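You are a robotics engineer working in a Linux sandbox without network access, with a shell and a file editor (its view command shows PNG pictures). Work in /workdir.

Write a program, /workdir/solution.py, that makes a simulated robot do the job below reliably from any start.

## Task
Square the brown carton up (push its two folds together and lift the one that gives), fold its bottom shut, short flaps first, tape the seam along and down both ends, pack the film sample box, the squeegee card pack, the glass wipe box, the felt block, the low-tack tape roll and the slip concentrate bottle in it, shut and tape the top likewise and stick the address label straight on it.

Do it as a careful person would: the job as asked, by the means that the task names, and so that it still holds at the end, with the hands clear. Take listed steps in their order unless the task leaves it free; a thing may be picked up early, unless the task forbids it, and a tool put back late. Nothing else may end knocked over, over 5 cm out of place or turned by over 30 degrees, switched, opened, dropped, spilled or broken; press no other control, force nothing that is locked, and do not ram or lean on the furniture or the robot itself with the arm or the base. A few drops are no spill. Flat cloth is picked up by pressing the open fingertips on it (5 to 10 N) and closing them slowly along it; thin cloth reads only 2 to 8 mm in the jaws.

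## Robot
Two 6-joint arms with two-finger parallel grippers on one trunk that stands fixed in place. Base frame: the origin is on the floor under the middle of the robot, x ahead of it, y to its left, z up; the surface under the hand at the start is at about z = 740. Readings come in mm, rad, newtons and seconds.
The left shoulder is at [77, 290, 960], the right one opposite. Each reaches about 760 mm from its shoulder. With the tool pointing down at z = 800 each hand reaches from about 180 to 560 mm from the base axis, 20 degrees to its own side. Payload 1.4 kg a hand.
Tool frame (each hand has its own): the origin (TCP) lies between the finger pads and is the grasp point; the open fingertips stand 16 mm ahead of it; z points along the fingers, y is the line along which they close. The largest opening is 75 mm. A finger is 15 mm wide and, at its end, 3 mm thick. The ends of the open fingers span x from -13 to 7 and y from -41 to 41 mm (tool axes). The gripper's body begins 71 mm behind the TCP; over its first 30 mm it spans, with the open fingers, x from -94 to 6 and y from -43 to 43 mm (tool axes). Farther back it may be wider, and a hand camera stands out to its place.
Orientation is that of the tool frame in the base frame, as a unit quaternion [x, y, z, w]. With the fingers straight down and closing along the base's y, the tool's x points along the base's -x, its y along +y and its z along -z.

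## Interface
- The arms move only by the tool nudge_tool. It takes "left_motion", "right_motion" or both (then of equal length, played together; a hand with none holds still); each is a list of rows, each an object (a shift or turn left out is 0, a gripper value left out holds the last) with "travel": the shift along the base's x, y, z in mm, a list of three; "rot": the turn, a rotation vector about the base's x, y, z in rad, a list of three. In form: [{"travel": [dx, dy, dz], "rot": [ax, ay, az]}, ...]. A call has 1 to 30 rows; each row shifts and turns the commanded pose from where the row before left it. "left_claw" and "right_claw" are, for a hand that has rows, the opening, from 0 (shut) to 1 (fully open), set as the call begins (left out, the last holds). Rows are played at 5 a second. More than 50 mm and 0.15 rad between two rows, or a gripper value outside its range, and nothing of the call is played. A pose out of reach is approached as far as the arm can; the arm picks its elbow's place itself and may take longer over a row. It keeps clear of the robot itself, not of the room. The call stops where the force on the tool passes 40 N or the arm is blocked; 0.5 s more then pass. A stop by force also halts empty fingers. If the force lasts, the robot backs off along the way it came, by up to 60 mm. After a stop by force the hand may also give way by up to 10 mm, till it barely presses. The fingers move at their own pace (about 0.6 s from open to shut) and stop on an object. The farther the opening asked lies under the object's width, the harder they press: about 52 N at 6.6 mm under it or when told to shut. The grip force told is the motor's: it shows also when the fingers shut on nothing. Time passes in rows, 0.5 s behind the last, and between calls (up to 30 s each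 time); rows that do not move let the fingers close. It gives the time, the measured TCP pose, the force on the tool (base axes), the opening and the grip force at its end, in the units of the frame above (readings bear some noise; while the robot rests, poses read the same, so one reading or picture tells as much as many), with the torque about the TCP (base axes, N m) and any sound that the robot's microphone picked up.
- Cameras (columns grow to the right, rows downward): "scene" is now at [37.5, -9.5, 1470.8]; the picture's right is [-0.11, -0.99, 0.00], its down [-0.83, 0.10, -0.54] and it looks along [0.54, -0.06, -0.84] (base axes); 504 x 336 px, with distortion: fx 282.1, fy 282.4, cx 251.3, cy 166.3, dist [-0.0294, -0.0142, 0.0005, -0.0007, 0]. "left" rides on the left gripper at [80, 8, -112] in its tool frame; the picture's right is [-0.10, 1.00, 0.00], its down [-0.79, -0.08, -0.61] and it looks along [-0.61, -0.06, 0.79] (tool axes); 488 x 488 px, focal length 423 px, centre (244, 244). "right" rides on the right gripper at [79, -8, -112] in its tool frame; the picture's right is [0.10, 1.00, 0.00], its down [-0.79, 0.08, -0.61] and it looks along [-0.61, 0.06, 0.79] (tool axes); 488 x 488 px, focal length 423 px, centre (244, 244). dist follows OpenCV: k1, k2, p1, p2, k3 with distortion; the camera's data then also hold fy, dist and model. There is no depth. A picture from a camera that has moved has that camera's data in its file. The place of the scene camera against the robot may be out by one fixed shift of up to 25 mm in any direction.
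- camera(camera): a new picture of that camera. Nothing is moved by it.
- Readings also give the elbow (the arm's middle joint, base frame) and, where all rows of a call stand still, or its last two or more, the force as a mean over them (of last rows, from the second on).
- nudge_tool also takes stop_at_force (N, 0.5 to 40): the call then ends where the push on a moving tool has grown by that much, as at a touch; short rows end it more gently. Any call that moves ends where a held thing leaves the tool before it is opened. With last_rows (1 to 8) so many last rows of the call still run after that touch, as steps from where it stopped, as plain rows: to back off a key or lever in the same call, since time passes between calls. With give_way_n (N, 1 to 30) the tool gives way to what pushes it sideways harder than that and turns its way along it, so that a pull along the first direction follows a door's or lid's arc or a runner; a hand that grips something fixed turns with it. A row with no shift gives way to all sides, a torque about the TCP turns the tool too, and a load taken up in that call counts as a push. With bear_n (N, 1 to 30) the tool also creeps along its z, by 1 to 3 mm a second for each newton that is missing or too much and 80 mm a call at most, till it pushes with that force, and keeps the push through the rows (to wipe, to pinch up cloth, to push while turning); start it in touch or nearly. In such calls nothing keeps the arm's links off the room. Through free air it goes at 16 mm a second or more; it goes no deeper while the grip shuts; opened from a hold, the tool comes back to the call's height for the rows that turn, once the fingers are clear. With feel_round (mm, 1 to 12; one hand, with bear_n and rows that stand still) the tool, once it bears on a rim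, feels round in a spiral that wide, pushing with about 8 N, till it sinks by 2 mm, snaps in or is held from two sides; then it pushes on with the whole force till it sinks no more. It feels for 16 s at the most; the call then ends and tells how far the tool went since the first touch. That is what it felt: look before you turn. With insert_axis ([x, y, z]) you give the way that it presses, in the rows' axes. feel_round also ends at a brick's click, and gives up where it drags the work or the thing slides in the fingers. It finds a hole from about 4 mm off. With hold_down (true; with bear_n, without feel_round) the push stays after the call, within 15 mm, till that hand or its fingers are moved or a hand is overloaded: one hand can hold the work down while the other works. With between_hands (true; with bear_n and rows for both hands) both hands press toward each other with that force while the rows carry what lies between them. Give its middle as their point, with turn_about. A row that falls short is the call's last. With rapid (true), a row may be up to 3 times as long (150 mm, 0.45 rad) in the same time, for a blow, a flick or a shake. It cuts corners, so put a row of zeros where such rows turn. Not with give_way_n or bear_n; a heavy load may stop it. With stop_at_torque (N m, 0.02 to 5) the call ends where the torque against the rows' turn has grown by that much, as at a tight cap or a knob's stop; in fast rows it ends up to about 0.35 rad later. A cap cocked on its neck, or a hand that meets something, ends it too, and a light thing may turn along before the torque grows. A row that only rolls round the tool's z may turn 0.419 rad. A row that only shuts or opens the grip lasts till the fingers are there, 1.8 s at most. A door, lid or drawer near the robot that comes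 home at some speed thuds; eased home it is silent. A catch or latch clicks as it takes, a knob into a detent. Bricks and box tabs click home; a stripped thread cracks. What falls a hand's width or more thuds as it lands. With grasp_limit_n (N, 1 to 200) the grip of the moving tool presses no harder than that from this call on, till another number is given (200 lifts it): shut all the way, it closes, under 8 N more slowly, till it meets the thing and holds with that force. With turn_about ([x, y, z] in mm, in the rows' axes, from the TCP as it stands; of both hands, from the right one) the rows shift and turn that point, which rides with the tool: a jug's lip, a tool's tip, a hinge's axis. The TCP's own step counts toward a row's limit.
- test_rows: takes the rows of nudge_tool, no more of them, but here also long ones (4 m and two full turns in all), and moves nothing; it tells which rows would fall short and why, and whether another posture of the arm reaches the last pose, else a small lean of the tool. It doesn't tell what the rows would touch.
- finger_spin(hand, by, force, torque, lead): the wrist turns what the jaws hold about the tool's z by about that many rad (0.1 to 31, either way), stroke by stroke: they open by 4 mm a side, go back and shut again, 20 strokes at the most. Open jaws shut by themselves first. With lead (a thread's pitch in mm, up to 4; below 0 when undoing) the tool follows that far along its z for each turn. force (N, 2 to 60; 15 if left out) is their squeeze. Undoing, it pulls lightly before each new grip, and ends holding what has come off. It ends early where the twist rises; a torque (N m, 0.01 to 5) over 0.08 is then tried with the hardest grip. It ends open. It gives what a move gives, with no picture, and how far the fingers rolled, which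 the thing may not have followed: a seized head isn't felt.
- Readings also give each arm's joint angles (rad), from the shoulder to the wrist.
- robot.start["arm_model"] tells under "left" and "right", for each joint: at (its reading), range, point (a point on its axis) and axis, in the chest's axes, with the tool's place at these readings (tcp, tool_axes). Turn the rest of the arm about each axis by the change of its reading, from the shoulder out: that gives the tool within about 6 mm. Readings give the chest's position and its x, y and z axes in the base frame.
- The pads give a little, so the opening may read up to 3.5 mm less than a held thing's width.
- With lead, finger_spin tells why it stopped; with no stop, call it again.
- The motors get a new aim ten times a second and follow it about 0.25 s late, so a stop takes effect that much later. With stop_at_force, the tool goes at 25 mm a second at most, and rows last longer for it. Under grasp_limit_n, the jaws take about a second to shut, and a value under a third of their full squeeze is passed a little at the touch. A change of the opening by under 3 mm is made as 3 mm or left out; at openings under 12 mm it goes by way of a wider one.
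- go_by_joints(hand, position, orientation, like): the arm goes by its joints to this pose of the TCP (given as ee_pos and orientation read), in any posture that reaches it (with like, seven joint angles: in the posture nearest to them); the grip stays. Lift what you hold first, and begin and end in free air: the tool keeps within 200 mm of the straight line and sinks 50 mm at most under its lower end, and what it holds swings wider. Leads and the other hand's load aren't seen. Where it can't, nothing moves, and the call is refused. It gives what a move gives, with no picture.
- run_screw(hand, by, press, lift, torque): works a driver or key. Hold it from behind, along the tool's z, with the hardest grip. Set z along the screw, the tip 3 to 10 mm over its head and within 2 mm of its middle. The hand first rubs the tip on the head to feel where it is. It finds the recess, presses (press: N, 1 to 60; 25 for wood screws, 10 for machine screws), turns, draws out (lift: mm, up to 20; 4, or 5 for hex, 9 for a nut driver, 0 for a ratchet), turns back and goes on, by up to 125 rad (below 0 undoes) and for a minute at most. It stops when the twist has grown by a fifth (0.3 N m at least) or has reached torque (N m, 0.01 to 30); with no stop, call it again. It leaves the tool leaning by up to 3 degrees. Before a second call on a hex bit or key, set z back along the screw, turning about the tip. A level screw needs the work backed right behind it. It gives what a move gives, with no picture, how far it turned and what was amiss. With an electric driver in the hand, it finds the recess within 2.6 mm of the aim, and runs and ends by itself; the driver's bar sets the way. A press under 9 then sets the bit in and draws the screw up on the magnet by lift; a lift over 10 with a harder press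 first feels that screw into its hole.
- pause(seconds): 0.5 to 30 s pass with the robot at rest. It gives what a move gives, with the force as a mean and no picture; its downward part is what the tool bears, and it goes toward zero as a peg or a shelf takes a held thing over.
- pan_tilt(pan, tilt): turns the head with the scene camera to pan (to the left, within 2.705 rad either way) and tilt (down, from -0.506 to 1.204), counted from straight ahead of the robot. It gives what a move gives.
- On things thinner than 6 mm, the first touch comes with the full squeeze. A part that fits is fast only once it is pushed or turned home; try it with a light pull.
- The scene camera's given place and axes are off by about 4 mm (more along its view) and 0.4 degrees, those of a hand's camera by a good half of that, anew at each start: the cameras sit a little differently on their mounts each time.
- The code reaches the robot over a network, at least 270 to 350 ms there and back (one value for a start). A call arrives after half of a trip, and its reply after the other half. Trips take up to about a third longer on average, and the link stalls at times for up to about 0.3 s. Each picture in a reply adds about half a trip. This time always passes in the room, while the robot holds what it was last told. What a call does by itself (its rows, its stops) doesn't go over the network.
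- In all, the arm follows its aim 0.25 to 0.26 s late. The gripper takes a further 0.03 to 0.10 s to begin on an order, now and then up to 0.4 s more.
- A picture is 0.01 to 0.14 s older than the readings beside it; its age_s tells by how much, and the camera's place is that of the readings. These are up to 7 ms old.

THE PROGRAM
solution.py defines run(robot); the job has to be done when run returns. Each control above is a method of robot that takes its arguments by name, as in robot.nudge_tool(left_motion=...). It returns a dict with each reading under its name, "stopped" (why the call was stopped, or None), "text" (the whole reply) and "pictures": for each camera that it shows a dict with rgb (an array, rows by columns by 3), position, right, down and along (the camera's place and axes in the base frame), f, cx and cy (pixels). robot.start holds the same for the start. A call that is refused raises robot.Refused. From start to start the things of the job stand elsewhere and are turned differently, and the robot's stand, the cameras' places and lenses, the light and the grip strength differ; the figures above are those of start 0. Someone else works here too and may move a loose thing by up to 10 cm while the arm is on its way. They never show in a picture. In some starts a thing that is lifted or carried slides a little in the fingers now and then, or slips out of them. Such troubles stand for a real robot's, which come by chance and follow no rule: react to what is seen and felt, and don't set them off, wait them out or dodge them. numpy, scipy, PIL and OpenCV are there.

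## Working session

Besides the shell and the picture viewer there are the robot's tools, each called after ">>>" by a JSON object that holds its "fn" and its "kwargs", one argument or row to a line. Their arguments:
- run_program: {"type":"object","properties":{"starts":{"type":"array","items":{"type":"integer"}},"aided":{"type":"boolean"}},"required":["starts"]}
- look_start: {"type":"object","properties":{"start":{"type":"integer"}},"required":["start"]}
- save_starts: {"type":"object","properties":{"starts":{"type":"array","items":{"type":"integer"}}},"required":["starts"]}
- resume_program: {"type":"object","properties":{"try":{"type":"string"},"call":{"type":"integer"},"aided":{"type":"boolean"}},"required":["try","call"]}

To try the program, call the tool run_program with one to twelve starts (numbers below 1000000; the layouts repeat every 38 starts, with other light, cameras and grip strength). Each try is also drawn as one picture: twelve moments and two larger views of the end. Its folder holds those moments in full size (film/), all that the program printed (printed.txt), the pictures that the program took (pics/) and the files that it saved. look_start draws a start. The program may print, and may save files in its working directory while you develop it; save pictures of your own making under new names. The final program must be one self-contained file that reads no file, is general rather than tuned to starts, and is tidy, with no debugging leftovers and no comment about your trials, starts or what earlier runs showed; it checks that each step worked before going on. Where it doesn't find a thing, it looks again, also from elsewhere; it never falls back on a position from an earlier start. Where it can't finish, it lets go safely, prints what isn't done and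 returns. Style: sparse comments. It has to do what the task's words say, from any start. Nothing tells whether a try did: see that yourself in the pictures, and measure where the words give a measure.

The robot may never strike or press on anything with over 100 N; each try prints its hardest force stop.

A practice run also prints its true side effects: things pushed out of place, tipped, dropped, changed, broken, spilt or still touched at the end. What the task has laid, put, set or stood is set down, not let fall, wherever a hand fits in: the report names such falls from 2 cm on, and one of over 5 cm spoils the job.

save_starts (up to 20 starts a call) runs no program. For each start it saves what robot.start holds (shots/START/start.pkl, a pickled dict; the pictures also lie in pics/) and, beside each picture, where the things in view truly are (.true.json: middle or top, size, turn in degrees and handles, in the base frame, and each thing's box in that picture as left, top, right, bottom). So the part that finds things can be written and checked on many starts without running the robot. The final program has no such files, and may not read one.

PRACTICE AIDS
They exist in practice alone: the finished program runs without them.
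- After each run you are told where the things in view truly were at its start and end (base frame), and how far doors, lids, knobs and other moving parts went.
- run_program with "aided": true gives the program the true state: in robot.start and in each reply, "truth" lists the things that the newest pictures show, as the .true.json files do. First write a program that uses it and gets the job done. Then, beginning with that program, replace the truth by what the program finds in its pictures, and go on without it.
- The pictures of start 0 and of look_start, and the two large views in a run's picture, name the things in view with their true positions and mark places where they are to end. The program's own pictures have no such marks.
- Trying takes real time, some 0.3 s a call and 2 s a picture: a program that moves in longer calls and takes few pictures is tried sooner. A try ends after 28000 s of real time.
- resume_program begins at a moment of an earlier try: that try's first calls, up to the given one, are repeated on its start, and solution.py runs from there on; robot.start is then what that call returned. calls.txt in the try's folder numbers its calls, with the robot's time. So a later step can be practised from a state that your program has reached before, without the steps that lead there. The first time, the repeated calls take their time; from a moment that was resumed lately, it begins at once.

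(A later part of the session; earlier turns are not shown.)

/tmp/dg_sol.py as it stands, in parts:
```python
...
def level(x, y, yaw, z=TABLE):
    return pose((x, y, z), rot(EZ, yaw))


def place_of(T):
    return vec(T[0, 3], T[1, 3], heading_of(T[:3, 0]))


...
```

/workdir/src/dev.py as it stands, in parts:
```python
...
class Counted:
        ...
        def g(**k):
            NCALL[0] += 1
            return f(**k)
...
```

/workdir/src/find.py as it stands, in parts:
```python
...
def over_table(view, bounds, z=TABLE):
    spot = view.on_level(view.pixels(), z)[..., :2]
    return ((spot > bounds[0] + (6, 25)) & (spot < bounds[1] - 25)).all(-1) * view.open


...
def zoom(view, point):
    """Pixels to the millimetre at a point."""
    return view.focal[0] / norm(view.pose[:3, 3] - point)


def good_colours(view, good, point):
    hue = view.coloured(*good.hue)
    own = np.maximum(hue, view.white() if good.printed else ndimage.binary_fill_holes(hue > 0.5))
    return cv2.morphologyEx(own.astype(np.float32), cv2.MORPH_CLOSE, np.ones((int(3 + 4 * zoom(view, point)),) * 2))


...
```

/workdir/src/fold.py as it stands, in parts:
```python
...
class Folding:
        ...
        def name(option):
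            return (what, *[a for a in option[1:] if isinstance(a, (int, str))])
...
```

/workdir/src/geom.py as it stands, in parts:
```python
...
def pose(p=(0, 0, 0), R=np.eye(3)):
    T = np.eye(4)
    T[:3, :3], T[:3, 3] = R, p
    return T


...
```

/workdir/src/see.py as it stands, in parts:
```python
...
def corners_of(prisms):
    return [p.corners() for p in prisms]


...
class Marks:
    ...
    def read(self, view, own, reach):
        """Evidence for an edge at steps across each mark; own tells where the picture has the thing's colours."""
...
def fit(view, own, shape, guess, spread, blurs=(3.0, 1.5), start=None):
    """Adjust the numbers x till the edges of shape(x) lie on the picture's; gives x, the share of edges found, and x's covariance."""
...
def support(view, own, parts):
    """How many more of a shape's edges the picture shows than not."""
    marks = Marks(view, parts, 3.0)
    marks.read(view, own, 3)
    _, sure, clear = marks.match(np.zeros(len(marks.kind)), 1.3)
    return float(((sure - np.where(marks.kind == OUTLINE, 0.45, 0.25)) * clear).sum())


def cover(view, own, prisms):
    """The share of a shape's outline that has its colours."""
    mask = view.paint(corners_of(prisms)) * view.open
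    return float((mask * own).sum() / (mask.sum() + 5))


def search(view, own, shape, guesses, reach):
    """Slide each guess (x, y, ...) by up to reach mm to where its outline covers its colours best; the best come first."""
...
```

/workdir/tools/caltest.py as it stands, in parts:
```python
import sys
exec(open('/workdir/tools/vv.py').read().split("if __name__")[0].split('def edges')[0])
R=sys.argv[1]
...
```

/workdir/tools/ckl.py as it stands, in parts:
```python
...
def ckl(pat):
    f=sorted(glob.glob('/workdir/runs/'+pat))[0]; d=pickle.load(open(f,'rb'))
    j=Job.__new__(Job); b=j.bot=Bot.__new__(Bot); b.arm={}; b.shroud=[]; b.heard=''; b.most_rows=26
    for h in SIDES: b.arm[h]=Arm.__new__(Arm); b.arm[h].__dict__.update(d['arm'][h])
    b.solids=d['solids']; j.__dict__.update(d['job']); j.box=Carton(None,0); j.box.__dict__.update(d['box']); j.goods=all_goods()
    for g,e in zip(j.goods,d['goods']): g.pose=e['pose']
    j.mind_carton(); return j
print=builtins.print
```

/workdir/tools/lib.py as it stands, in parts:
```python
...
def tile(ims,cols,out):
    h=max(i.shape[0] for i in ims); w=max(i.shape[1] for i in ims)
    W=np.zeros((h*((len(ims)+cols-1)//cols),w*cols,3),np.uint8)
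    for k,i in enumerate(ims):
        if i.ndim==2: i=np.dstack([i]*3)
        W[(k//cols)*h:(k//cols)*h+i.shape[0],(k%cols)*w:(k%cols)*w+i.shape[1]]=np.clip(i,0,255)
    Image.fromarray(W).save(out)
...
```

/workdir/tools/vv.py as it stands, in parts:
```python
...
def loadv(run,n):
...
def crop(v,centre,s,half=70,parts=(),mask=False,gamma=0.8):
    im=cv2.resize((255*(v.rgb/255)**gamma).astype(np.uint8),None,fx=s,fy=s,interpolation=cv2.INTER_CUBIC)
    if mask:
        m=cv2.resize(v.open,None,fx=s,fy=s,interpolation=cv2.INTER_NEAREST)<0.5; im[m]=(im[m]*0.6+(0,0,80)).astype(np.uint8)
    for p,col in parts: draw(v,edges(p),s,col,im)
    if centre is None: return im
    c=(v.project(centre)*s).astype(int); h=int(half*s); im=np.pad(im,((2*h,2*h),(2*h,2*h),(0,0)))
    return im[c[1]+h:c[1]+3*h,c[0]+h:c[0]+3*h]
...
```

```bash
cd /workdir; cat src/sight.py
```

```text
# ---------------------------------------------------------------- looking

def camera_mount(h):
    s = SIGN[h]
    x, z = unit((-0.10 * s, 1, 0)), unit((-0.61, -0.06 * s, 0.79))
    x = unit(x - z * (x @ z))
    return pose((80, 8 * s, -112), np.column_stack([x, cross(z, x), z]))


def peering(h, target, R, distance):
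    """The tool pose with axes R from which the hand's camera sees a target above the fingers."""
    mount = camera_mount(h)
    return pointed(target, R, mount[:3, 3] + distance * unit(mount[:3, :3] @ (0, -0.2, 1)))


def finger_clouds(opening):
    side = [(6, 18, 4), (-7, 18, 4), (10, -8, 8), (11, -40, 26), (-50, -44, 22), (11, -66, 38), (-94, -66, 38)]
    fingers = [[(x, s * (opening / 2 + k * thick - 1), z) for x, z, thick in side for k in (0, 1)] for s in (1, -1)]
    return fingers + [list(itertools.product((-94, 9), (-70, 70), (-65, -72)))]


def scene_pose(given, error):
    return shifted(given @ pose(R=small(error)[:3, :3]), error[:3])


SCENE_SPREAD = np.r_[13, 12, 9, np.radians([0.25] * 3)]
JITTER = np.r_[0.3, 0.3, 0.3, np.radians([0.1] * 3)]


class Sighting:
    """How the flat carton lay before a camera, and how well that is known."""

    def __init__(self, view, B, reach):
        own = brown(view)
        start = search(view, own, lambda x: flat_carton(lying(*x).pose), [place_of(B) + (0, 0, a) for a in (0, -0.07, 0.07)], reach)[0]
        B = lying(*start).pose
        x, share, spread = fit(view, own, lambda x: flat_carton(B @ small(x)), np.zeros(6), (20, 20, 20, 0.08, 0.08, 0.08), (12, 6, 3, 1.5, 1.0))
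        self.relative = inv(view.pose) @ B @ small(x)
        self.good = share > 0.7 and cover(view, own, flat_carton(B @ small(x))) > 0.9
        carried = slopes(lambda d: twist(inv(self.relative) @ small(d) @ self.relative), np.zeros(6), 1e-3 * JITTER)[1] * JITTER
        self.weight = np.linalg.inv(np.linalg.cholesky(6 * spread + carried @ carried.T))
        self.camera = None
        self.share = share #DEV

    def miss(self, camera, B):
        return self.weight @ twist(inv(self.relative) @ inv(camera) @ B)


class Looking:
    def look(self, name, skip=()):
        """A new view, from where its camera truly is and with the robot's own parts left out."""
        b = self.bot
        reply = b.robot.camera(camera=name)
        b.last = {**b.last, **reply}
        view = View(reply['pictures'][name])
        view.given = view.pose
        if name in SIDES:
            view.pose = b.at(name) @ inv(b.reading(name)) @ view.given @ small(b.arm[name].skew[16:])
            view.open *= 1 - view.paint([apply(b.at(name), cloud) for cloud in finger_clouds(b.width(name))], 7)
        else:
            view.pose = scene_pose(view.given, self.scene_error)
        for h in SIDES:
            if h != name:
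                centres, radii = b.arm[h].balls(b.posture(h, b.at(h)), skip=skip)
                view.hide_balls(centres[0], radii + 12)
        if self.bounds is not None:
            view.worktop = over_table(view, self.bounds)
        self.saw(name, view) #DEV
        return view

    def sight_flat(self, name, reach):
        b, view = self.bot, self.look(name)
        seen = Sighting(view, self.box.pose, reach)
        if name in SIDES:
            reading, way = b.reading(name), b.arm[name].way
            seen.camera = lambda skew: b.arm[name].true(reading, skew, way) @ inv(reading) @ view.given @ small(skew[16:])
        else:
            seen.camera = lambda error: scene_pose(view.given, error)
            if not seen.good:
                raise Trouble('the flat carton is not to be seen clearly')
        return seen

    def adjust(self, sightings):
        """Find the errors of the arms and cameras, and the carton's places, that explain all the sightings."""
        b, n = self.bot, len(SKEW_SPREAD)
        parts = {'left': slice(0, n), 'right': slice(n, 2 * n), 'scene': slice(2 * n, 2 * n + 6)}
        places = 1 + max(k for k, _, _ in sightings)
        x = np.r_[b.arm['left'].skew, b.arm['right'].skew, self.scene_error, np.ravel(self.places)]
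        spread = np.r_[SKEW_SPREAD, SKEW_SPREAD, SCENE_SPREAD, (200, 200, 2) * places]
        prior = np.r_[SKEW_USUAL, SKEW_USUAL, np.zeros(6), x[2 * n + 6:]]
        for _ in range(3):
            normal, pull = np.diag(spread ** -2), (prior - x) / spread ** 2
            for k, name, seen in sightings:
                own = np.r_[np.arange(len(x))[parts[name]], 2 * n + 6 + 3 * k + np.arange(3)]
                miss, J = slopes(lambda y: seen.miss(seen.camera(y[:-3]), lying(*y[-3:]).pose), x[own], 1e-4 * spread[own])
                trust = 1 / (1 + miss @ miss / 40) if sum(other == name for _, other, _ in sightings) > 4 else 1
                normal[np.ix_(own, own)] += trust * J.T @ J
                pull[own] -= trust * J.T @ miss
                seen.left = norm(miss) #DEV
            x = x + np.linalg.solve(normal, pull)
        for h in SIDES:
            arm = b.arm[h]
            q = arm.joints(arm.aim)[0]
            arm.skew = x[parts[h]]
            arm.aim = arm.reached(q)
        self.scene_error, self.places = x[parts['scene']], list(x[2 * n + 6:].reshape(-1, 3))
        self.box = lying(*self.places[-1])
        self.cov = np.linalg.inv(normal) #DEV

    def varied_poses(self, h, target, count):
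        """Poses that show a target to the hand's camera, with the joints set as differently as may be."""
        b, rng = self.bot, np.random.default_rng(0)
        poses = [peering(h, target, R, rng.uniform(340, 440)) for R in Rotation.random(2500, rng).as_matrix()
                 if R[2, 2] < 0.1 and (R @ camera_mount(h)[:3, :3] @ (0, -0.2, 1))[2] < -0.62]
        poses = [T for T in poses if solve_arm(h, T)[1] > 0.2 and b.merit(h, [T], 40) > 33]
        Q = np.array([b.posture(h, T) for T in poses]) * (2, 1.5, 1.5, 1, 1, 0.7)
        chosen = [int(np.argmin(np.linalg.norm(Q - Q.mean(0), axis=1)))]
        while len(chosen) < min(count, len(Q)):
            chosen.append(int(np.argmax(np.linalg.norm(Q[:, None] - Q[chosen], axis=2).min(1))))
        here = b.posture(h) * (2, 1.5, 1.5, 1, 1, 0.7)
        while chosen:
            k = min(chosen, key=lambda k: norm(Q[k] - here))
            chosen.remove(k)
            here = Q[k]
            yield poses[k]

    def find_flat(self):
        place = spot_flat(self.look('scene'))
        if place is None:
            raise Trouble('the flat carton is not to be seen')
        self.box = lying(*place)
        self.bot.solids['carton'] = self.box.solids()

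    def calibrate(self):
        """Learn how the arms and cameras differ from their readings by viewing the flat carton from many postures."""
        b = self.bot
        self.places = [place_of(self.box.pose)]
        sightings = [(0, 'scene', self.sight_flat('scene', 10))]
        for h in SIDES * 3:
            if sum(name == h for _, name, _ in sightings) >= 7:
                continue
            kept = len(sightings)
            for T in self.varied_poses(h, self.box.pose[:3, 3], 10):
                with contextlib.suppress(Trouble):
                    b.travel(**{h: T})
                    seen = self.sight_flat(h, 70)
                    if seen.good:
                        sightings.append((len(self.places) - 1, h, seen))
                        if len(sightings) - kept in (1, 3):
                            self.adjust(sightings)
            b.travel(**{h: self.aside(h)})
            self.find_flat()
            first = next(seen for k, name, seen in sightings if name == 'scene' and k == len(self.places) - 1)
            again = self.sight_flat('scene', 10)
            if abs(twist(inv(first.relative) @ again.relative)[[0, 2, 4]] * (1, 1, 150)).max() > 2.0:
                del sightings[kept:]
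                self.places.append(place_of(self.box.pose))
                sightings.append((len(self.places) - 1, 'scene', again))
            self.adjust(sightings)
        if min(sum(name == h for _, name, _ in sightings) for h in SIDES) < 5:
            raise Trouble('the hand cameras do not see the carton')
        self.adjust(sightings)
        self.calibrated(sightings) #DEV

    def match(self, view, box, flaps, reach):
        """Fit a guess at the carton to a view: how well it is borne out, whether that is enough, and the carton."""
        own, R = brown(view), box.pose[:3, :3]
        k = int(np.argmax(abs(R[2])))
        R = Rotation.from_rotvec(cross(R[:, k] * np.sign(R[2, k]), EZ)).as_matrix() @ R
        upper = [(wall, end) for wall in RIM for end in END if END[end] * R[2, 2] > 0.5 and end not in self.taped
                 and (wall in LONG or min(box.flaps[w, end] for w in LONG) < rad(35))]

        def model(x):
            return box.moved(pose((x[0], x[1], 0), rot(EZ, x[2]) @ R), x[3], zip(upper, x[4:])).settled()

        def shape(x):
            return model(x).prisms()
        guess = np.r_[box.pose[:2, 3], 0, box.shear, [box.flaps[key] for key in upper]]
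        spread = np.r_[reach, reach, 0.005 * reach, 1e-3 if self.taped or box.shear < rad(5) else 0.06, [0.05] * len(upper)]
        starts = [guess + np.r_[0, 0, turn, 0, [0] * len(upper)] for turn in (0, -0.1, 0.1, -0.2, 0.2, -0.35, 0.35)[:3 if reach < 50 else 7]]
        fits = [fit(view, own, shape, guess, spread, (3.0, 1.5), start) for start in [guess] + search(view, own, shape, starts, 1.5 * reach)[:2]]
        x = max((f[0] for f in fits), key=lambda x: support(view, own, shape(x)))
        x[4:] = guess[4:]
        if flaps and upper:
            x[4:] = list(read_flaps(view, own, model(x), upper).values())
        x, share, _ = fit(view, own, shape, np.r_[guess[:3], x[3:]], spread, (2.0, 1.2), x)
        covered, borne = cover(view, own, shape(x)), support(view, own, shape(x))
        x[4:] = x[4:] if flaps else guess[4:]
        self.surveyed(view, model(x), share, covered, borne) #DEV
        return borne, share > 0.55 and covered > (0.62 if self.taped else 0.8), model(x)

    def survey(self, flaps=False, reach=20.0, guesses=None, view=None):
        """Find the carton anew near where it should be, on request with its upper flaps' angles. False if it isn't there."""
        view = view or self.look('scene')
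        if 'gun' in self.bot.solids:
            view.open *= 1 - view.paint(corners_of(gun_shape(self.gun)), 2)
        _, found, box = max((self.match(view, box, flaps, reach) for box in guesses or [self.box]), key=rating)
        if found:
            self.box.__dict__.update(box.__dict__)
        self.mind_carton()
        return found

    def vantage(self, h, points, skip=(), distance=340.0, facing=EZ):
        """A view of some points from above and from the side they face, taken with a hand's camera past the other arm and the carton."""
        b, target = self.bot, np.mean(points, 0)
        centres, radii = b.arm[OTHER[h]].balls(b.posture(OTHER[h]), skip=skip)

        def options():
            for k, R in enumerate(Rotation.random(12000, np.random.default_rng(0)).as_matrix()):
                farther = k % 2
                T = peering(h, target, R, distance + 110 * farther)
                eye = apply(T, camera_mount(h)[:3, 3])
                steep = min(unit(eye - target)[2], unit(eye - target) @ facing + 0.1)
                if steep > 0.48 and solve_arm(h, T)[1] > 0.12:
                    rays = np.linspace(points, [eye] * len(points), 20)[3:].reshape(-1, 3)
                    sight = min((np.linalg.norm(rays[:, None] - centres, axis=-1) - radii).min(), distances(rays, b.solids['carton']).min())
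                    room = b.merit(h, [T], 45) - 25
                    yield min(room, sight, 10) + 25 * steep - 5 * farther if room > -8 else -100, k, round(steep, 2), T
        b.travel(**{h: self.choose(options(), 'look from close by', -30)[-1]})
        return self.look(h, skip)

    def mind_carton(self):
        """Have the arms keep off the carton, and on their ways also off all the room that its loose flaps may take."""
        box, end = self.box, self.upper_end()
        self.bot.solids['carton'] = box.solids()
        corner = vec(LENGTH / 2, WIDTH / 2, 0)
        self.bot.shroud = [block(box.pose, -corner, corner + END[end] * (RIM['front'] + FLAP) * EZ)] if end and end not in self.taped else []

    def inspect(self):
        """With the arms out of the way, find the carton and how its upper flaps stand."""
        self.retire()
        self.resurvey([self.box], True)

    def resurvey(self, guesses, flaps=False):
        """Find the carton after a step that may have left it in one of several ways, the likeliest first."""
        self.box.__dict__.update(guesses[0].__dict__)
        if not self.survey(flaps, 30, guesses):
            self.retire()
            if not self.survey(flaps, 100, guesses) and not self.survey(flaps, 60, self.attitudes()):
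                raise Trouble('lost sight of the carton')

    def attitudes(self):
        """Guesses at how an opened carton may rest where the most brown is, with its top as nearly as before as may be."""
        box, view = self.box, self.look('scene')
        solid = cv2.morphologyEx(brown(view) * over_table(view, self.bounds, TABLE + 60), cv2.MORPH_OPEN, np.ones((7, 7)))
        guesses = [box]
        for blob in blobs(solid, 1500)[:1]:
            for yaw, tip in itertools.product(np.radians(range(0, 180, 36)), (np.eye(3), LYING)):
                ways = [rot(EZ, yaw + half) @ tip @ rot(EY, over) for half in (0, math.pi) for over in (0, math.pi)]
                R = max(ways, key=lambda R: np.trace(R.T @ box.pose[:3, :3]) + 2 * R[:, 2] @ box.pose[:3, 2])
                guesses.append(box.moved(pose(view.on_level(blob, TABLE + 90).mean(0), R)).settled())
        return guesses

    def confirm(self, h, name, shape, colours, guess, spread):
        """Refine a thing's place with a hand's camera. If it isn't there, look for it elsewhere and give None."""
        view = self.look(h)
        own, blur = colours(view), max(1.0, zoom(view, np.concatenate(corners_of(shape(guess))).mean(0)))
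        fits = [fit(view, own, shape, start, spread, (5 * blur, 2.5 * blur, blur)) for start in [guess] + search(view, own, shape, [guess], 50)]
        x, share, _ = max(fits, key=lambda f: f[1] + cover(view, own, shape(f[0])))
        self.confirmed(view, shape(x), share, cover(view, own, shape(x))) #DEV
        if share > 0.55 and cover(view, own, shape(x)) > 0.7:
            return x
        doubts = sum(norm(place - guess[:2]) < 7 for place in self.doubts)
        self.doubts.append(guess[:2])
        if doubts % 3 == 2:
            return guess
        if name in self.take_stock() or doubts:
            self.seek(name, guess[:2])
        return None

    def take_stock(self):
        """With the arms out of the way, find everything that lies on the table; gives the names of the things not seen."""
        b = self.bot
        self.retire()
        view = self.look('scene')
        if self.box.shear < 2 * FLAT_SHEAR:
            self.find_flat()
            self.bounds = table_bounds(view)
        else:
            self.resurvey([self.box])
        b.solids['poster'] = spot_poster(view, self.bounds) or b.solids['poster']
        names = ['label'] * (not len(b.arm['right'].holds)) + ['gun'] * (not b.arm['right'].taken)
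        return self.spot(view, names + [good.name for good in self.waiting() if good.name in b.solids or not b.arm['left'].taken])

    def spot(self, view, names):
        """Find loose things in a view; gives the names of those that it does not show."""
        b, found = self.bot, {}
        view.open *= 1 - view.paint(corners_of(self.box.prisms() + [cuboid(*solid) for solid in b.solids['poster']]), 1)
        if 'label' in names:
            found['label'] = spot_label(view, view.worktop * over_table(view, self.bounds, LABEL_LEVEL), LABEL_LEVEL)
            if found['label'] is not None:
                self.label_lies(found['label'])
        if 'gun' in names:
            found['gun'] = spot_gun(view, over_table(view, self.bounds, GUN_LEVEL))
            if found['gun'] is not None:
                self.gun_lies(found['gun'])
        view.open *= 1 - view.paint([cuboid(*solid).corners() for solid in b.solids.get('gun', [])], 1)
        for good in self.goods:
            if good.name in names:
                found[good.name] = spot_good(view, good, over_table(view, self.bounds, TABLE + good.size[2] / 2))
                self.stocked(good, found[good.name], view) #DEV
                if found[good.name] is not None:
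                    self.place_good(good, found[good.name])
        return [name for name in names if found[name] is None]

    def seek(self, name, near):
        """Look for a thing with the hands' cameras, all over the table if need be."""
        grid = [vec(self.bounds[0, 0] + x, y) for x in (110, 330) for y in range(-500, 501, 200)]
        for place in [near] + sorted(grid, key=lambda place: norm(place - near)):
            h = 'left' if place[1] > -60 else 'right'
            with contextlib.suppress(Trouble):
                self.retire()
                print('   seek', name, place) #DEV
                if not self.spot(self.vantage(h, [vec(*place, TABLE + 20)], distance=400), [name]):
                    return
        raise Trouble('the %s is nowhere to be seen' % name)
```

```bash
cd /workdir; cat tools/vv.py; W=200 tools/lg 101_170 'squeegee card pack' 'felt block' | head -90
```

```text
"""vv.py RUN n n n [-t] [-m] : crops of saved views round the carton -> v/a.png (t: true box overlay, m: mask)"""
import sys,glob,os
exec(open('/workdir/tools/lib.py').read())
def loadv(run,n):
    d=pickle.load(open(glob.glob('/workdir/runs/%03d_*'%int(run))[0]+'/v%03d.pkl'%int(n),'rb')) if str(run).isdigit() else pickle.load(open('%s/v%03d.pkl'%(run,int(n)),'rb'))
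    P=d['pose']; v=View(dict(rgb=d['rgb'],right=P[:3,0],along=P[:3,2],position=P[:3,3],f=d['focal'][0],fy=d['focal'][1],cx=d['centre'][0],cy=d['centre'][1],dist=d['dist']))
    v.open=np.unpackbits(d['open'])[:v.open.size].reshape(v.open.shape).astype(np.float32); v.d=d
    v.box=None
    if d['box']: v.box=Carton(None,0); v.box.__dict__.update(d['box'])
    B,th=box_true({'truth':list(d['truth'].values())}); v.true=None
    if B is not None:
        v.true=Carton(d['gauge']@B,th); v.known=[]
        if v.box: v.true.flaps.update(v.box.flaps)
        for k in v.true.flaps:
            x=d['truth'].get('brown carton %s %s flap'%k)
            if x: v.true.flaps[k]=rad(x['now']); v.known.append(k)
    return v
def edges(parts):
    out=[]
    for p in parts:
        c=p.corners()
        out+=[(c[a],c[b]) for a,b,_,_ in p.edges()] if isinstance(p,Prism) else [tuple(c)]
    return out
def crop(v,centre,s,half=70,parts=(),mask=False,gamma=0.8):
    im=cv2.resize((255*(v.rgb/255)**gamma).astype(np.uint8),None,fx=s,fy=s,interpolation=cv2.INTER_CUBIC)
    if mask:
        m=cv2.resize(v.open,None,fx=s,fy=s,interpolation=cv2.INTER_NEAREST)<0.5; im[m]=(im[m]*0.6+(0,0,80)).astype(np.uint8)
    for p,col in parts: draw(v,edges(p),s,col,im)
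    if centre is None: return im
    c=(v.project(centre)*s).astype(int); h=int(half*s); im=np.pad(im,((2*h,2*h),(2*h,2*h),(0,0)))
    return im[c[1]+h:c[1]+3*h,c[0]+h:c[0]+3*h]
if __name__=='__main__':
    a=[x for x in sys.argv[1:] if x[0]!='-']; ims=[]
    for n in a[1:]:
        v=loadv(a[0],n); box=v.true or v.box; sc=v.d['name']=='scene'
        im=np.ascontiguousarray(crop(v,box.pose[:3,3]+30*EZ if sc and '-f' not in sys.argv else None,(3.5 if '-f' not in sys.argv else 1) if sc else 1,70,[(box.prisms(),(0,255,0))]*('-t' in sys.argv),'-m' in sys.argv)); cv2.putText(im,n,(3,14),0,0.5,(255,255,0)); ims.append(im)
    if os.path.exists('/workdir/v/a.png'): os.remove('/workdir/v/a.png')
    tile(ims,min(3,len(ims)),'/workdir/v/a.png')
 clearing squeegee card pack [604.7 167.2]
 shift squeegee card pack (20, np.float64(-22.0), 7) [604.7 167.2] -> [370.3 501.5]
 confirm v33 0.92 0.97 [605. 170. 749.]
 gripped w53.0 188s nobox | l e-3,3,-6 F1,0,-1 
CK make room 200s call +90
 flat spot 13.45934969634044 [405.9 -52.9 -2. ] [390. -50. -1.6]
 choose slide the carton [14.0]
survey v34 213s 0.92 1.00 43 at 406,-52,746 y-113 sh2
 slid 221s nobox | l e11,-4,2 F2,-1,5 r e-8,-10,2 F-2,-2,10 
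survey v36 232s 0.93 0.99 59 at 394,-53,746 y-92 sh2
 lift 245s nobox | l e-1,-1,-1 F1,22,-2 r e4,-5,3 F-1,-25,1 
 arc 246s nobox | l e0,-1,0 F0,12,-1 r e4,-2,2 F-1,-14,4 
 arc 249s nobox | l e1,-2,0 F0,5,1 r e1,-6,3 F0,-7,3 
 arc 251s nobox | r e0,-9,10 F-1,-5,6 
 arc 253s nobox | r e-2,-12,14 F0,-4,6 
survey v37 258s 0.96 0.99 100 at 395,-42,785 y-92 sh33
survey v37 258s 0.62 0.96 13 at 394,-53,746 y-92 sh2
survey v37 258s 0.96 0.99 100 at 395,-42,785 y-92 sh33
survey v38 263s 0.97 0.99 105 at 395,-42,785 y-92 sh33
 fork 272s nobox | l e0,3,1 F0,9,3 r e-6,7,1 F-1,-5,2 
 fork 274s nobox | l e0,3,1 F0,7,3 r e-8,0,-1 F-2,-7,3 
 fork 277s nobox | l e0,0,1 F0,5,2 r e-6,4,2 F-1,-4,3 
 fork 280s nobox | r e0,7,5 F-1,-3,11 
 alone 284s nobox | r e-1,7,4 F0,0,11 
 most 288s nobox | r e-2,-4,10 F-2,-4,11 
survey v39 294s 0.83 0.98 79 at 393,-3,818 y-89 sh85
survey v39 294s 0.80 0.98 71 at 394,2,817 y-89 sh80
survey v39 294s 0.83 0.98 79 at 393,-3,818 y-89 sh85
survey v39 294s 0.77 0.98 66 at 393,-11,818 y-89 sh91
CK square the carton up 294s call +132
 choose stand the carton up [15.9, 'left', 25, 30, -40]
survey v40 306s 0.82 0.99 61 at 394,-2,818 y-89 sh84
 pinched w2.6 314s nobox | l e3,-3,7 F3,-2,0 r e-1,-1,3 F0,0,2 
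 path 321s nobox | r e-1,-1,3 F0,0,2 
 down 324s nobox | l e1,-5,3 F0,-1,0 r e-1,-1,3 F0,0,3 
 open 325s nobox | r e-1,-1,4 F0,0,3 
survey v41 327s 0.93 0.97 103 at 442,-42,866 y-30 sh80
survey v41 327s 0.22 0.77 -34 at 483,-28,818 y-77 sh94
CK stand it bottom up 327s call +146
survey v42 333s 0.94 0.97 112 at 443,-42,866 y-30 sh80
CK shut bottom 333s call +148
 choose fold a short bottom flap [-4.1, 'right', 0, 200, 30]
survey v43 339s 0.95 0.97 95 at 442,-42,866 y-30 sh80
 press 347s nobox | r e2,-5,5 F2,-1,5 
 press 348s nobox | r e3,-5,9 F1,-1,6 
 press 350s nobox | r e2,-2,11 F0,0,7 
 press 352s nobox | r e-1,-2,2 F0,0,6 
survey v44 362s 0.90 0.97 106 at 458,-42,865 y-34 sh86 Bb-6/? Rb46/?
CK shut bottom 362s call +162
 choose set the right bottom flap [0.2, 'right', -30]
survey v45 369s 0.91 0.96 101 at 458,-42,866 y-34 sh86 Bb-6/? Rb46/?
 level 375s nobox | r e-6,-1,-13 F1,1,4 
 deep 377s nobox | r e-5,-1,8 F-2,-1,8 
 squeezed 379s nobox | r e-7,1,8 F-2,0,6 
survey v46 403s 0.86 0.96 101 at 455,-46,865 y-34 sh89 Bb-6/? Rb91/?
CK shut bottom 403s call +175
 choose fold a short bottom flap [0.4, 'right', 0, 20, 30]
survey v47 411s 0.74 0.91 29 at 454,-48,865 y-33 sh89 Bb-6/? Rb91/?
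 press 415s nobox | l e0,-3,-1 F0,0,-1 r e-2,0,1 F-2,1,6 
 press 417s nobox | l e0,-3,-1 F0,0,-1 r e-1,-1,-1 F0,0,6 
 press 418s nobox | l e0,-3,-1 F0,0,-1 r e0,-1,-5 F1,0,4 
 press 421s nobox | l e-1,-3,-1 F0,0,-1 r e-4,1,-8 F0,1,4 
survey v48 435s 0.89 0.96 123 at 444,-42,865 y-32 sh86 Bb-6/? Lb49/? Rb90/?
CK shut bottom 435s call +186
 choose fold the long bottom flaps [7.7, -45, -20, 90, 32, -20, 55, -90]
survey v49 443s 0.89 0.94 71 at 445,-41,865 y-33 sh87 Bb-6/? Lb49/? Rb90/?
 pinned 449s nobox | l e-3,1,-5 F0,0,3 
 press 452s nobox | l e-2,2,-5 F0,0,3 r e-2,0,0 F-4,-2,9 
 press 454s nobox | l e-1,3,-5 F0,0,3 r e-1,1,1 F0,0,8 
 press 455s nobox | l e-3,0,-6 F1,-1,2 r e0,2,-4 F4,2,5 
 press 457s nobox | l e-2,1,-6 F1,-1,2 r e-4,-6,-11 F-1,-1,8 
survey v50 460s 0.84 0.97 51 at 445,-48,865 y-35 sh89 Fb90/? Bb-6/? Lb90/? Rb90/?
 choose fold the long bottom flaps [-0.9, -45, 160, 90, 85, 0, 45, -90]
 pinned 467s nobox | l e-4,5,0 F-4,3,10 r e-4,-5,-10 F-2,-1,8 
survey v51 470s 0.78 0.92 42 at 442,-48,865 y-36 sh87 Fb90/? Bb-6/? Lb90/? Rb90/?
 choose fold the long bottom flaps [0.2, -70, 160, 90]
 press 477s nobox | l e-4,3,0 F-4,2,10 r e0,1,-2 F2,2,7 
 press 479s nobox | l e-4,3,0 F-4,2,10 r e0,2,-2 F3,2,7 
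 press 480s nobox | l e-4,3,0 F-4,2,10 r e-6,-6,-19 F-1,0,6 
 press 482s nobox | l e-4,3,0 F-4,2,10 r e-1,1,-1 F1,1,8 
survey v52 509s 0.84 0.96 114 at 446,-46,865 y-35 sh89 Fb50/? Bb48/? Lb90/? Rb90/?
CK shut bottom 509s call +214
 choose reach the tape gun [25.0]
 choose turn the tape gun [18.3, 45, 450, -430]
 confirm v53 0.81 0.97 [ 472. -394. 769.]
 gun gripped w21.8 523s nobox | r e-6,0,-3 F-1,0,-1 
 confirm v54 0.86 0.89 [ 441. -443. 769.]
 gun gripped w21.8 548s nobox | 
 grip v55 [ 0.1 -0.6 -3.2 0. ]
CK gun bottom 550s call +239
```

```bash
cd /workdir; W=200 tools/lg 101_170 'CK squeegee card pack' 'CK felt block' | head -60; grep -n "def confirmed" -A12 src/dev.py;  grep -n "def saw" -A16 src/dev.py; grep -n "self.confirm(" src/*.py
```

```text
CK squeegee card pack 838s call +381
 confirm v79 0.83 0.87 [433. 314. 758.]
 gripped w35.5 854s nobox | l e-3,0,-2 F0,0,-1 r e-6,3,-2 F0,0,-2 
survey v80 855s 0.95 0.84 120 at 381,41,794 y-38 sh89
 carried v81 w 35.5
survey v82 860s 0.93 0.83 75 at 381,41,794 y-38 sh89
 in 874s nobox | l e0,-1,13 F0,0,5 r e-6,3,-2 F-1,0,-2 
survey v83 880s 0.94 0.79 100 at 382,41,794 y-38 sh89
CK film sample box 880s call +406
 confirm v84 0.96 0.99 [292. 347. 760.]
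 gripped w35.8 893s nobox | r e-6,2,-2 F-1,0,-2 
survey v85 894s 0.95 0.81 119 at 381,41,794 y-38 sh89
 carried v86 w 35.8
survey v87 899s 0.93 0.80 79 at 382,42,794 y-38 sh89
 in 907s nobox | l e0,0,9 F0,0,4 r e-6,2,-2 F-1,0,-2 
survey v88 912s 0.92 0.84 89 at 382,41,794 y-38 sh89
CK felt block 912s call +424
209:    def confirmed(s, v, parts, share, cov): print('   confirm v%d %.2f %.2f' % (s.shots, share, cov), np.concatenate(corners_of(parts)).mean(0).round())
210-    def stocked(s, g, P, v):
211-        x = s.T.get(g.name)
212-        print('   stock v%d' % s.shots, g.name[:5], '%.2f' % v.score, 'MISSING' if P is None else P[:2, 3].round().astype(int), '' if P is None or not x else 'err %s %.0f' % ((P[:2, 3] - apply(s.gauge, x['centre'])[:2]).round(), 0 if g.is_round else deg(wrap(heading_of(P[:3, 0]) - rad(x['yaw']), math.pi))))
213-    def rep(s, S, t):
214-        if not s.fake: print('  roll', t, s.roller(S).round(0), 'F', (s.bot.push('right') @ S[:3, :3]).round(0), boxline(s.bot)[:22])
215-    def tipnote(s): s.note('tips')
216-    def shot(s, t, h='right'):
217-        if s.fake: return
218-        b = s.bot; s.look(h); print('   ' + t, 'v%d' % s.shots, 'w', b.width(h))
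219-    def note(s, t):
220-        if not s.fake: state(s.bot, '   ' + t + ''.join(' %s%s' % (h[0], np.round(s.bot.last[h + '_contact_force']).astype(int)) for h in SIDES) * VERBOSE[0])
221-    def troubled(s, name, why, attempt):
188:    def saw(s, name, v):
189-        if s.fake: return
190-        s.shots += 1; s.T.update(things(s.bot.last))
191-        pickle.dump(dict(rgb=v.rgb.astype(np.uint8), open=np.packbits(v.open > 0), pose=v.pose, focal=v.focal, centre=v.centre, dist=v.dist, truth=things(s.bot.last), gauge=s.gauge, name=name,
192-                         box=s.box and dict(s.box.__dict__), taped=s.taped, at={h: s.bot.at(h) for h in SIDES}, w={h: s.bot.width(h) for h in SIDES}, gun=s.gun), open('v%03d.pkl' % s.shots, 'wb'))
193-    def calibrated(s, S):
194-        c = s.T.get('brown carton'); print('cal', [round(e.left) for _, _, e in S], s.scene_error[:3], len(s.places))
195-        if c:
196-            t = level(*c['centre'][:2], rad(c['yaw'])) @ pose((75, 0, 0)); m = place_of(s.box.pose)
197-            s.gauge = pose(np.r_[m[:2] - t[:2, 3], 0]); GAUGE[0] = s.gauge; print('gauge', s.gauge[:2, 3], deg(wrap(m[2] - rad(c['yaw']))))
198-    def truebox(s):
199-        B, th = box_true(s.bot.last)
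200-        return (None, th) if B is None else (s.gauge @ B, th)
201-    def surveyed(s, v, box, share, cov, sup):
202-        B, th = s.truebox(); o = 'survey v%d %.0fs %.2f %.2f %d at %d,%d,%d y%d sh%d' % (s.shots, s.bot.last['time_s'], share, cov, sup, *box.pose[:3, 3], deg(heading_of(box.pose[:3, 0])), deg(box.shear))
203-        T = things(s.bot.last); fl = {k: deg(a) for k, a in box.flaps.items()}
204-        if B is not None: o += ' | err %s r%s sh%.0f' % ((box.pose[:3, 3] - B[:3, 3]).round().astype(int), np.degrees(rotvec(box.pose @ inv(B))).round().astype(int), deg(box.shear - th))
src/label.py:31:        x = self.confirm('right', 'label', lambda x: label_shape(level(*x, LABEL_LEVEL)), paper, before, (5, 5, 0.04))
src/pack.py:73:        x = self.confirm(h, good.name, lambda x: good.shape(level(*x)), lambda view: good_colours(view, good, good.pose[:3, 3]),
src/tape.py:51:        x = self.confirm('right', 'gun', lambda x: gun_shape(level(*x, GUN_LEVEL)), gun_colours, before, (6, 6, 0.05))
```

```bash
cd /workdir; export OMP_NUM_THREADS=1; cat tools/ckl.py; cat > /tmp/t1.py <<'E'
exec(open('/workdir/tools/vv.py').read().split("if __name__")[0])
exec(open('/workdir/tools/ckl.py').read().split("if __name__")[0].replace("exec(open","#"))
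j=ckl('101_start170/ck_837*')
j=j if not isinstance(j,tuple) else j[0]
good=[g for g in j.goods if g.name.startswith('film')][0]
guess=place_of(good.pose); print(guess)
view=loadv('/workdir/runs/101_start170',79)
view.worktop=over_table(view,j.bounds)
shape=lambda x: good.shape(level(*x))
own=good_colours(view,good,good.pose[:3,3]); blur=max(1.0, zoom(view, np.concatenate(corners_of(shape(guess))).mean(0)))
spread=(8,8,0.1)
ims=[]
for reach in (50,100):
  for start in [guess]+search(view,own,shape,[guess],reach):
    x,share,_=fit(view,own,shape,start,spread,(5*blur,2.5*blur,blur))
    print(reach,start,x,round(share,2),round(cover(view,own,shape(x)),2), support(view,own,shape(x)))
    ims.append(np.ascontiguousarray(crop(view,None,1,70,[(shape(x),(0,255,0))],True)))
ims.append(cv2.cvtColor((own*255).astype(np.uint8),cv2.COLOR_GRAY2RGB))
ims.append(cv2.cvtColor((view.worktop*255).astype(np.uint8),cv2.COLOR_GRAY2RGB))
tile(ims,3,'/workdir/v/a.png')
E
python3 /tmp/t1.py
```

```text
"""ckl(file): a Job restored from a checkpoint, without robot"""
exec(open('/workdir/tools/lib.py').read())
import glob
def ckl(pat):
    f=sorted(glob.glob('/workdir/runs/'+pat))[0]; d=pickle.load(open(f,'rb'))
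    j=Job.__new__(Job); b=j.bot=Bot.__new__(Bot); b.arm={}; b.shroud=[]; b.heard=''; b.most_rows=26
    for h in SIDES: b.arm[h]=Arm.__new__(Arm); b.arm[h].__dict__.update(d['arm'][h])
    b.solids=d['solids']; j.__dict__.update(d['job']); j.box=Carton(None,0); j.box.__dict__.update(d['box']); j.goods=all_goods()
    for g,e in zip(j.goods,d['goods']): g.pose=e['pose']
    j.mind_carton(); return j
print=builtins.printTraceback (most recent call last):
  File "/tmp/t1.py", line 3, in <module>
    j=ckl('101_start170/ck_837*')
  File "<string>", line 5, in ckl
IndexError: list index out of range
```

```bash
cd /workdir; ls runs/101_start170 | grep ck_ | sort -t_ -k2 -n
```

```text
ck_107.3_-0.845_208.2_look-round.pkl
ck_107.3_-0.845_208.2_plan-the-work.pkl
ck_200.5_-0.599_207.9_make-room.pkl
ck_294.3_-0.211_380.0_square-the-carton-up.pkl
ck_326.9_0.600_206.3_stand-it-bottom-up.pkl
ck_332.9_-0.850_206.2_shut-bottom.pkl
ck_362.2_-0.852_207.5_shut-bottom.pkl
ck_402.9_-0.853_205.7_shut-bottom.pkl
ck_435.2_-0.853_207.5_shut-bottom.pkl
ck_508.6_-0.853_209.6_shut-bottom.pkl
ck_549.6_-0.855_408.2_gun-bottom.pkl
ck_566.0_0.775_666.8_held.pkl
ck_623.4_0.407_308.7_side.pkl
ck_638.4_0.407_255.2_down.pkl
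ck_674.1_-0.855_206.9_fold-and-tape-the-bottom.pkl
ck_721.6_0.466_202.7_turn-it-over.pkl
ck_758.8_0.672_201.9_glass-wipe-box.pkl
ck_795.1_0.611_201.4_low-tack-tape-roll.pkl
ck_838.3_0.682_201.0_squeegee-card-pack.pkl
ck_880.2_0.668_200.8_film-sample-box.pkl
ck_912.2_0.684_200.7_felt-block.pkl
ck_963.4_0.637_200.5_slip-concentrate-bottle.pkl
ck_989.1_0.232_389.3_move-it-to-be-taped.pkl
ck_995.0_-0.857_204.8_shut-top.pkl
ck_1021.0_-0.859_207.1_shut-top.pkl
ck_1061.0_-0.860_206.2_shut-top.pkl
ck_1099.7_-0.860_207.2_shut-top.pkl
ck_1136.2_-0.862_205.7_shut-top.pkl
ck_1164.7_-0.862_206.5_shut-top.pkl
ck_1202.6_-0.862_207.6_shut-top.pkl
ck_1241.9_-0.862_205.2_shut-top.pkl
ck_1281.5_-0.862_210.7_shut-top.pkl
ck_1317.8_-0.862_206.4_shut-top.pkl
ck_1357.4_-0.862_207.8_shut-top.pkl
ck_1393.9_-0.862_206.1_shut-top.pkl
ck_1431.0_-0.862_206.6_shut-top.pkl
ck_1465.2_-0.864_204.3_shut-top.pkl
ck_1499.2_-0.866_532.6_trouble.pkl
ck_1508.0_-0.869_204.6_shut-top.pkl
ck_1574.0_-0.862_206.5_shut-top.pkl
ck_1612.8_-0.866_206.8_shut-top.pkl
ck_1650.5_-0.866_203.7_shut-top.pkl
ck_1689.0_-0.867_207.2_shut-top.pkl
ck_1726.4_-0.867_204.9_shut-top.pkl
ck_1766.3_-0.867_206.5_shut-top.pkl
ck_1805.8_-0.867_205.7_shut-top.pkl
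ck_1845.3_-0.867_205.3_shut-top.pkl
ck_1882.4_-0.867_205.1_shut-top.pkl
ck_1920.0_-0.867_204.8_shut-top.pkl
ck_1958.7_-0.867_208.5_shut-top.pkl
ck_1997.2_-0.867_207.0_shut-top.pkl
ck_2036.9_-0.867_204.0_shut-top.pkl
ck_2068.6_-0.867_531.5_trouble.pkl
ck_2077.3_-0.873_204.5_shut-top.pkl
ck_2119.6_-0.874_207.1_shut-top.pkl
ck_2159.4_-0.876_205.6_shut-top.pkl
ck_2197.0_-0.876_208.2_shut-top.pkl
ck_2235.3_-0.876_205.5_shut-top.pkl
ck_2274.0_-0.876_208.1_shut-top.pkl
ck_2313.4_-0.876_206.3_shut-top.pkl
ck_2376.8_-0.864_208.4_shut-top.pkl
ck_2416.2_-0.866_206.2_shut-top.pkl
ck_2456.6_-0.866_208.9_shut-top.pkl
ck_2496.2_-0.866_206.6_shut-top.pkl
ck_2534.1_-0.866_206.7_shut-top.pkl
ck_2571.5_-0.866_205.4_shut-top.pkl
ck_2609.4_-0.866_207.5_shut-top.pkl
ck_2642.6_-0.866_525.3_trouble.pkl
ck_2651.0_-0.873_206.0_shut-top.pkl
ck_2691.5_-0.874_208.7_shut-top.pkl
ck_2730.4_-0.876_207.5_shut-top.pkl
ck_2766.9_-0.876_208.7_shut-top.pkl
ck_2806.0_-0.876_208.8_shut-top.pkl
ck_2843.7_-0.876_206.3_shut-top.pkl
ck_2882.1_-0.876_206.6_shut-top.pkl
ck_2921.7_-0.876_208.5_shut-top.pkl
ck_2961.4_-0.876_206.6_shut-top.pkl
ck_3000.2_-0.876_209.2_shut-top.pkl
ck_3040.0_-0.876_208.0_shut-top.pkl
ck_3078.9_-0.876_206.8_shut-top.pkl
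ck_3118.6_-0.876_207.4_shut-top.pkl
ck_3158.5_-0.876_205.5_shut-top.pkl
ck_3193.6_-0.876_524.9_trouble.pkl
ck_3202.0_-0.883_207.9_shut-top.pkl
ck_3244.3_-0.887_206.9_shut-top.pkl
ck_3284.0_-0.887_206.7_shut-top.pkl
ck_3321.6_-0.888_205.5_shut-top.pkl
ck_3359.3_-0.888_208.9_shut-top.pkl
ck_3398.5_-0.888_206.2_shut-top.pkl
ck_3436.4_-0.888_207.8_shut-top.pkl
ck_3473.9_-0.888_206.3_shut-top.pkl
ck_3514.0_-0.888_207.4_shut-top.pkl
ck_3552.6_-0.888_205.9_shut-top.pkl
ck_3591.2_-0.888_205.6_shut-top.pkl
ck_3628.5_-0.888_206.0_shut-top.pkl
ck_3667.1_-0.888_205.7_shut-top.pkl
ck_3702.9_-0.888_204.8_shut-top.pkl
ck_3738.0_-0.888_516.8_trouble.pkl
ck_3746.3_-0.892_206.5_shut-top.pkl
ck_3788.5_-0.895_205.3_shut-top.pkl
ck_3828.3_-0.895_205.6_shut-top.pkl
ck_3867.9_-0.895_206.4_shut-top.pkl
ck_3907.6_-0.895_207.7_shut-top.pkl
ck_3947.3_-0.895_205.9_shut-top.pkl
ck_3987.0_-0.895_207.7_shut-top.pkl
ck_4026.9_-0.895_207.6_shut-top.pkl
ck_4066.8_-0.895_206.1_shut-top.pkl
ck_4106.8_-0.895_207.0_shut-top.pkl
ck_4146.4_-0.895_206.4_shut-top.pkl
ck_4186.2_-0.895_205.3_shut-top.pkl
ck_4226.2_-0.895_205.7_shut-top.pkl
ck_4266.1_-0.895_206.4_shut-top.pkl
ck_4301.3_-0.895_528.8_trouble.pkl
```

```bash
cd /workdir; export OMP_NUM_THREADS=1; sed -i 's/ck_837\*/ck_838*/' /tmp/t1.py; python3 /tmp/t1.py
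```

```text
[421.3 315.4   2.9]
50 [421.3 315.4   2.9] [418.9 316.7   2.9] 0.8 0.85 36.05186579837486
50 [445.1 311.9   2.9] [433.  313.6   2.9] 0.83 0.86 42.43724307551848
100 [421.3 315.4   2.9] [418.9 316.7   2.9] 0.8 0.85 36.05186579837486
100 [445.1 311.9   2.9] [433.  313.6   2.9] 0.83 0.86 42.43724307551848
```

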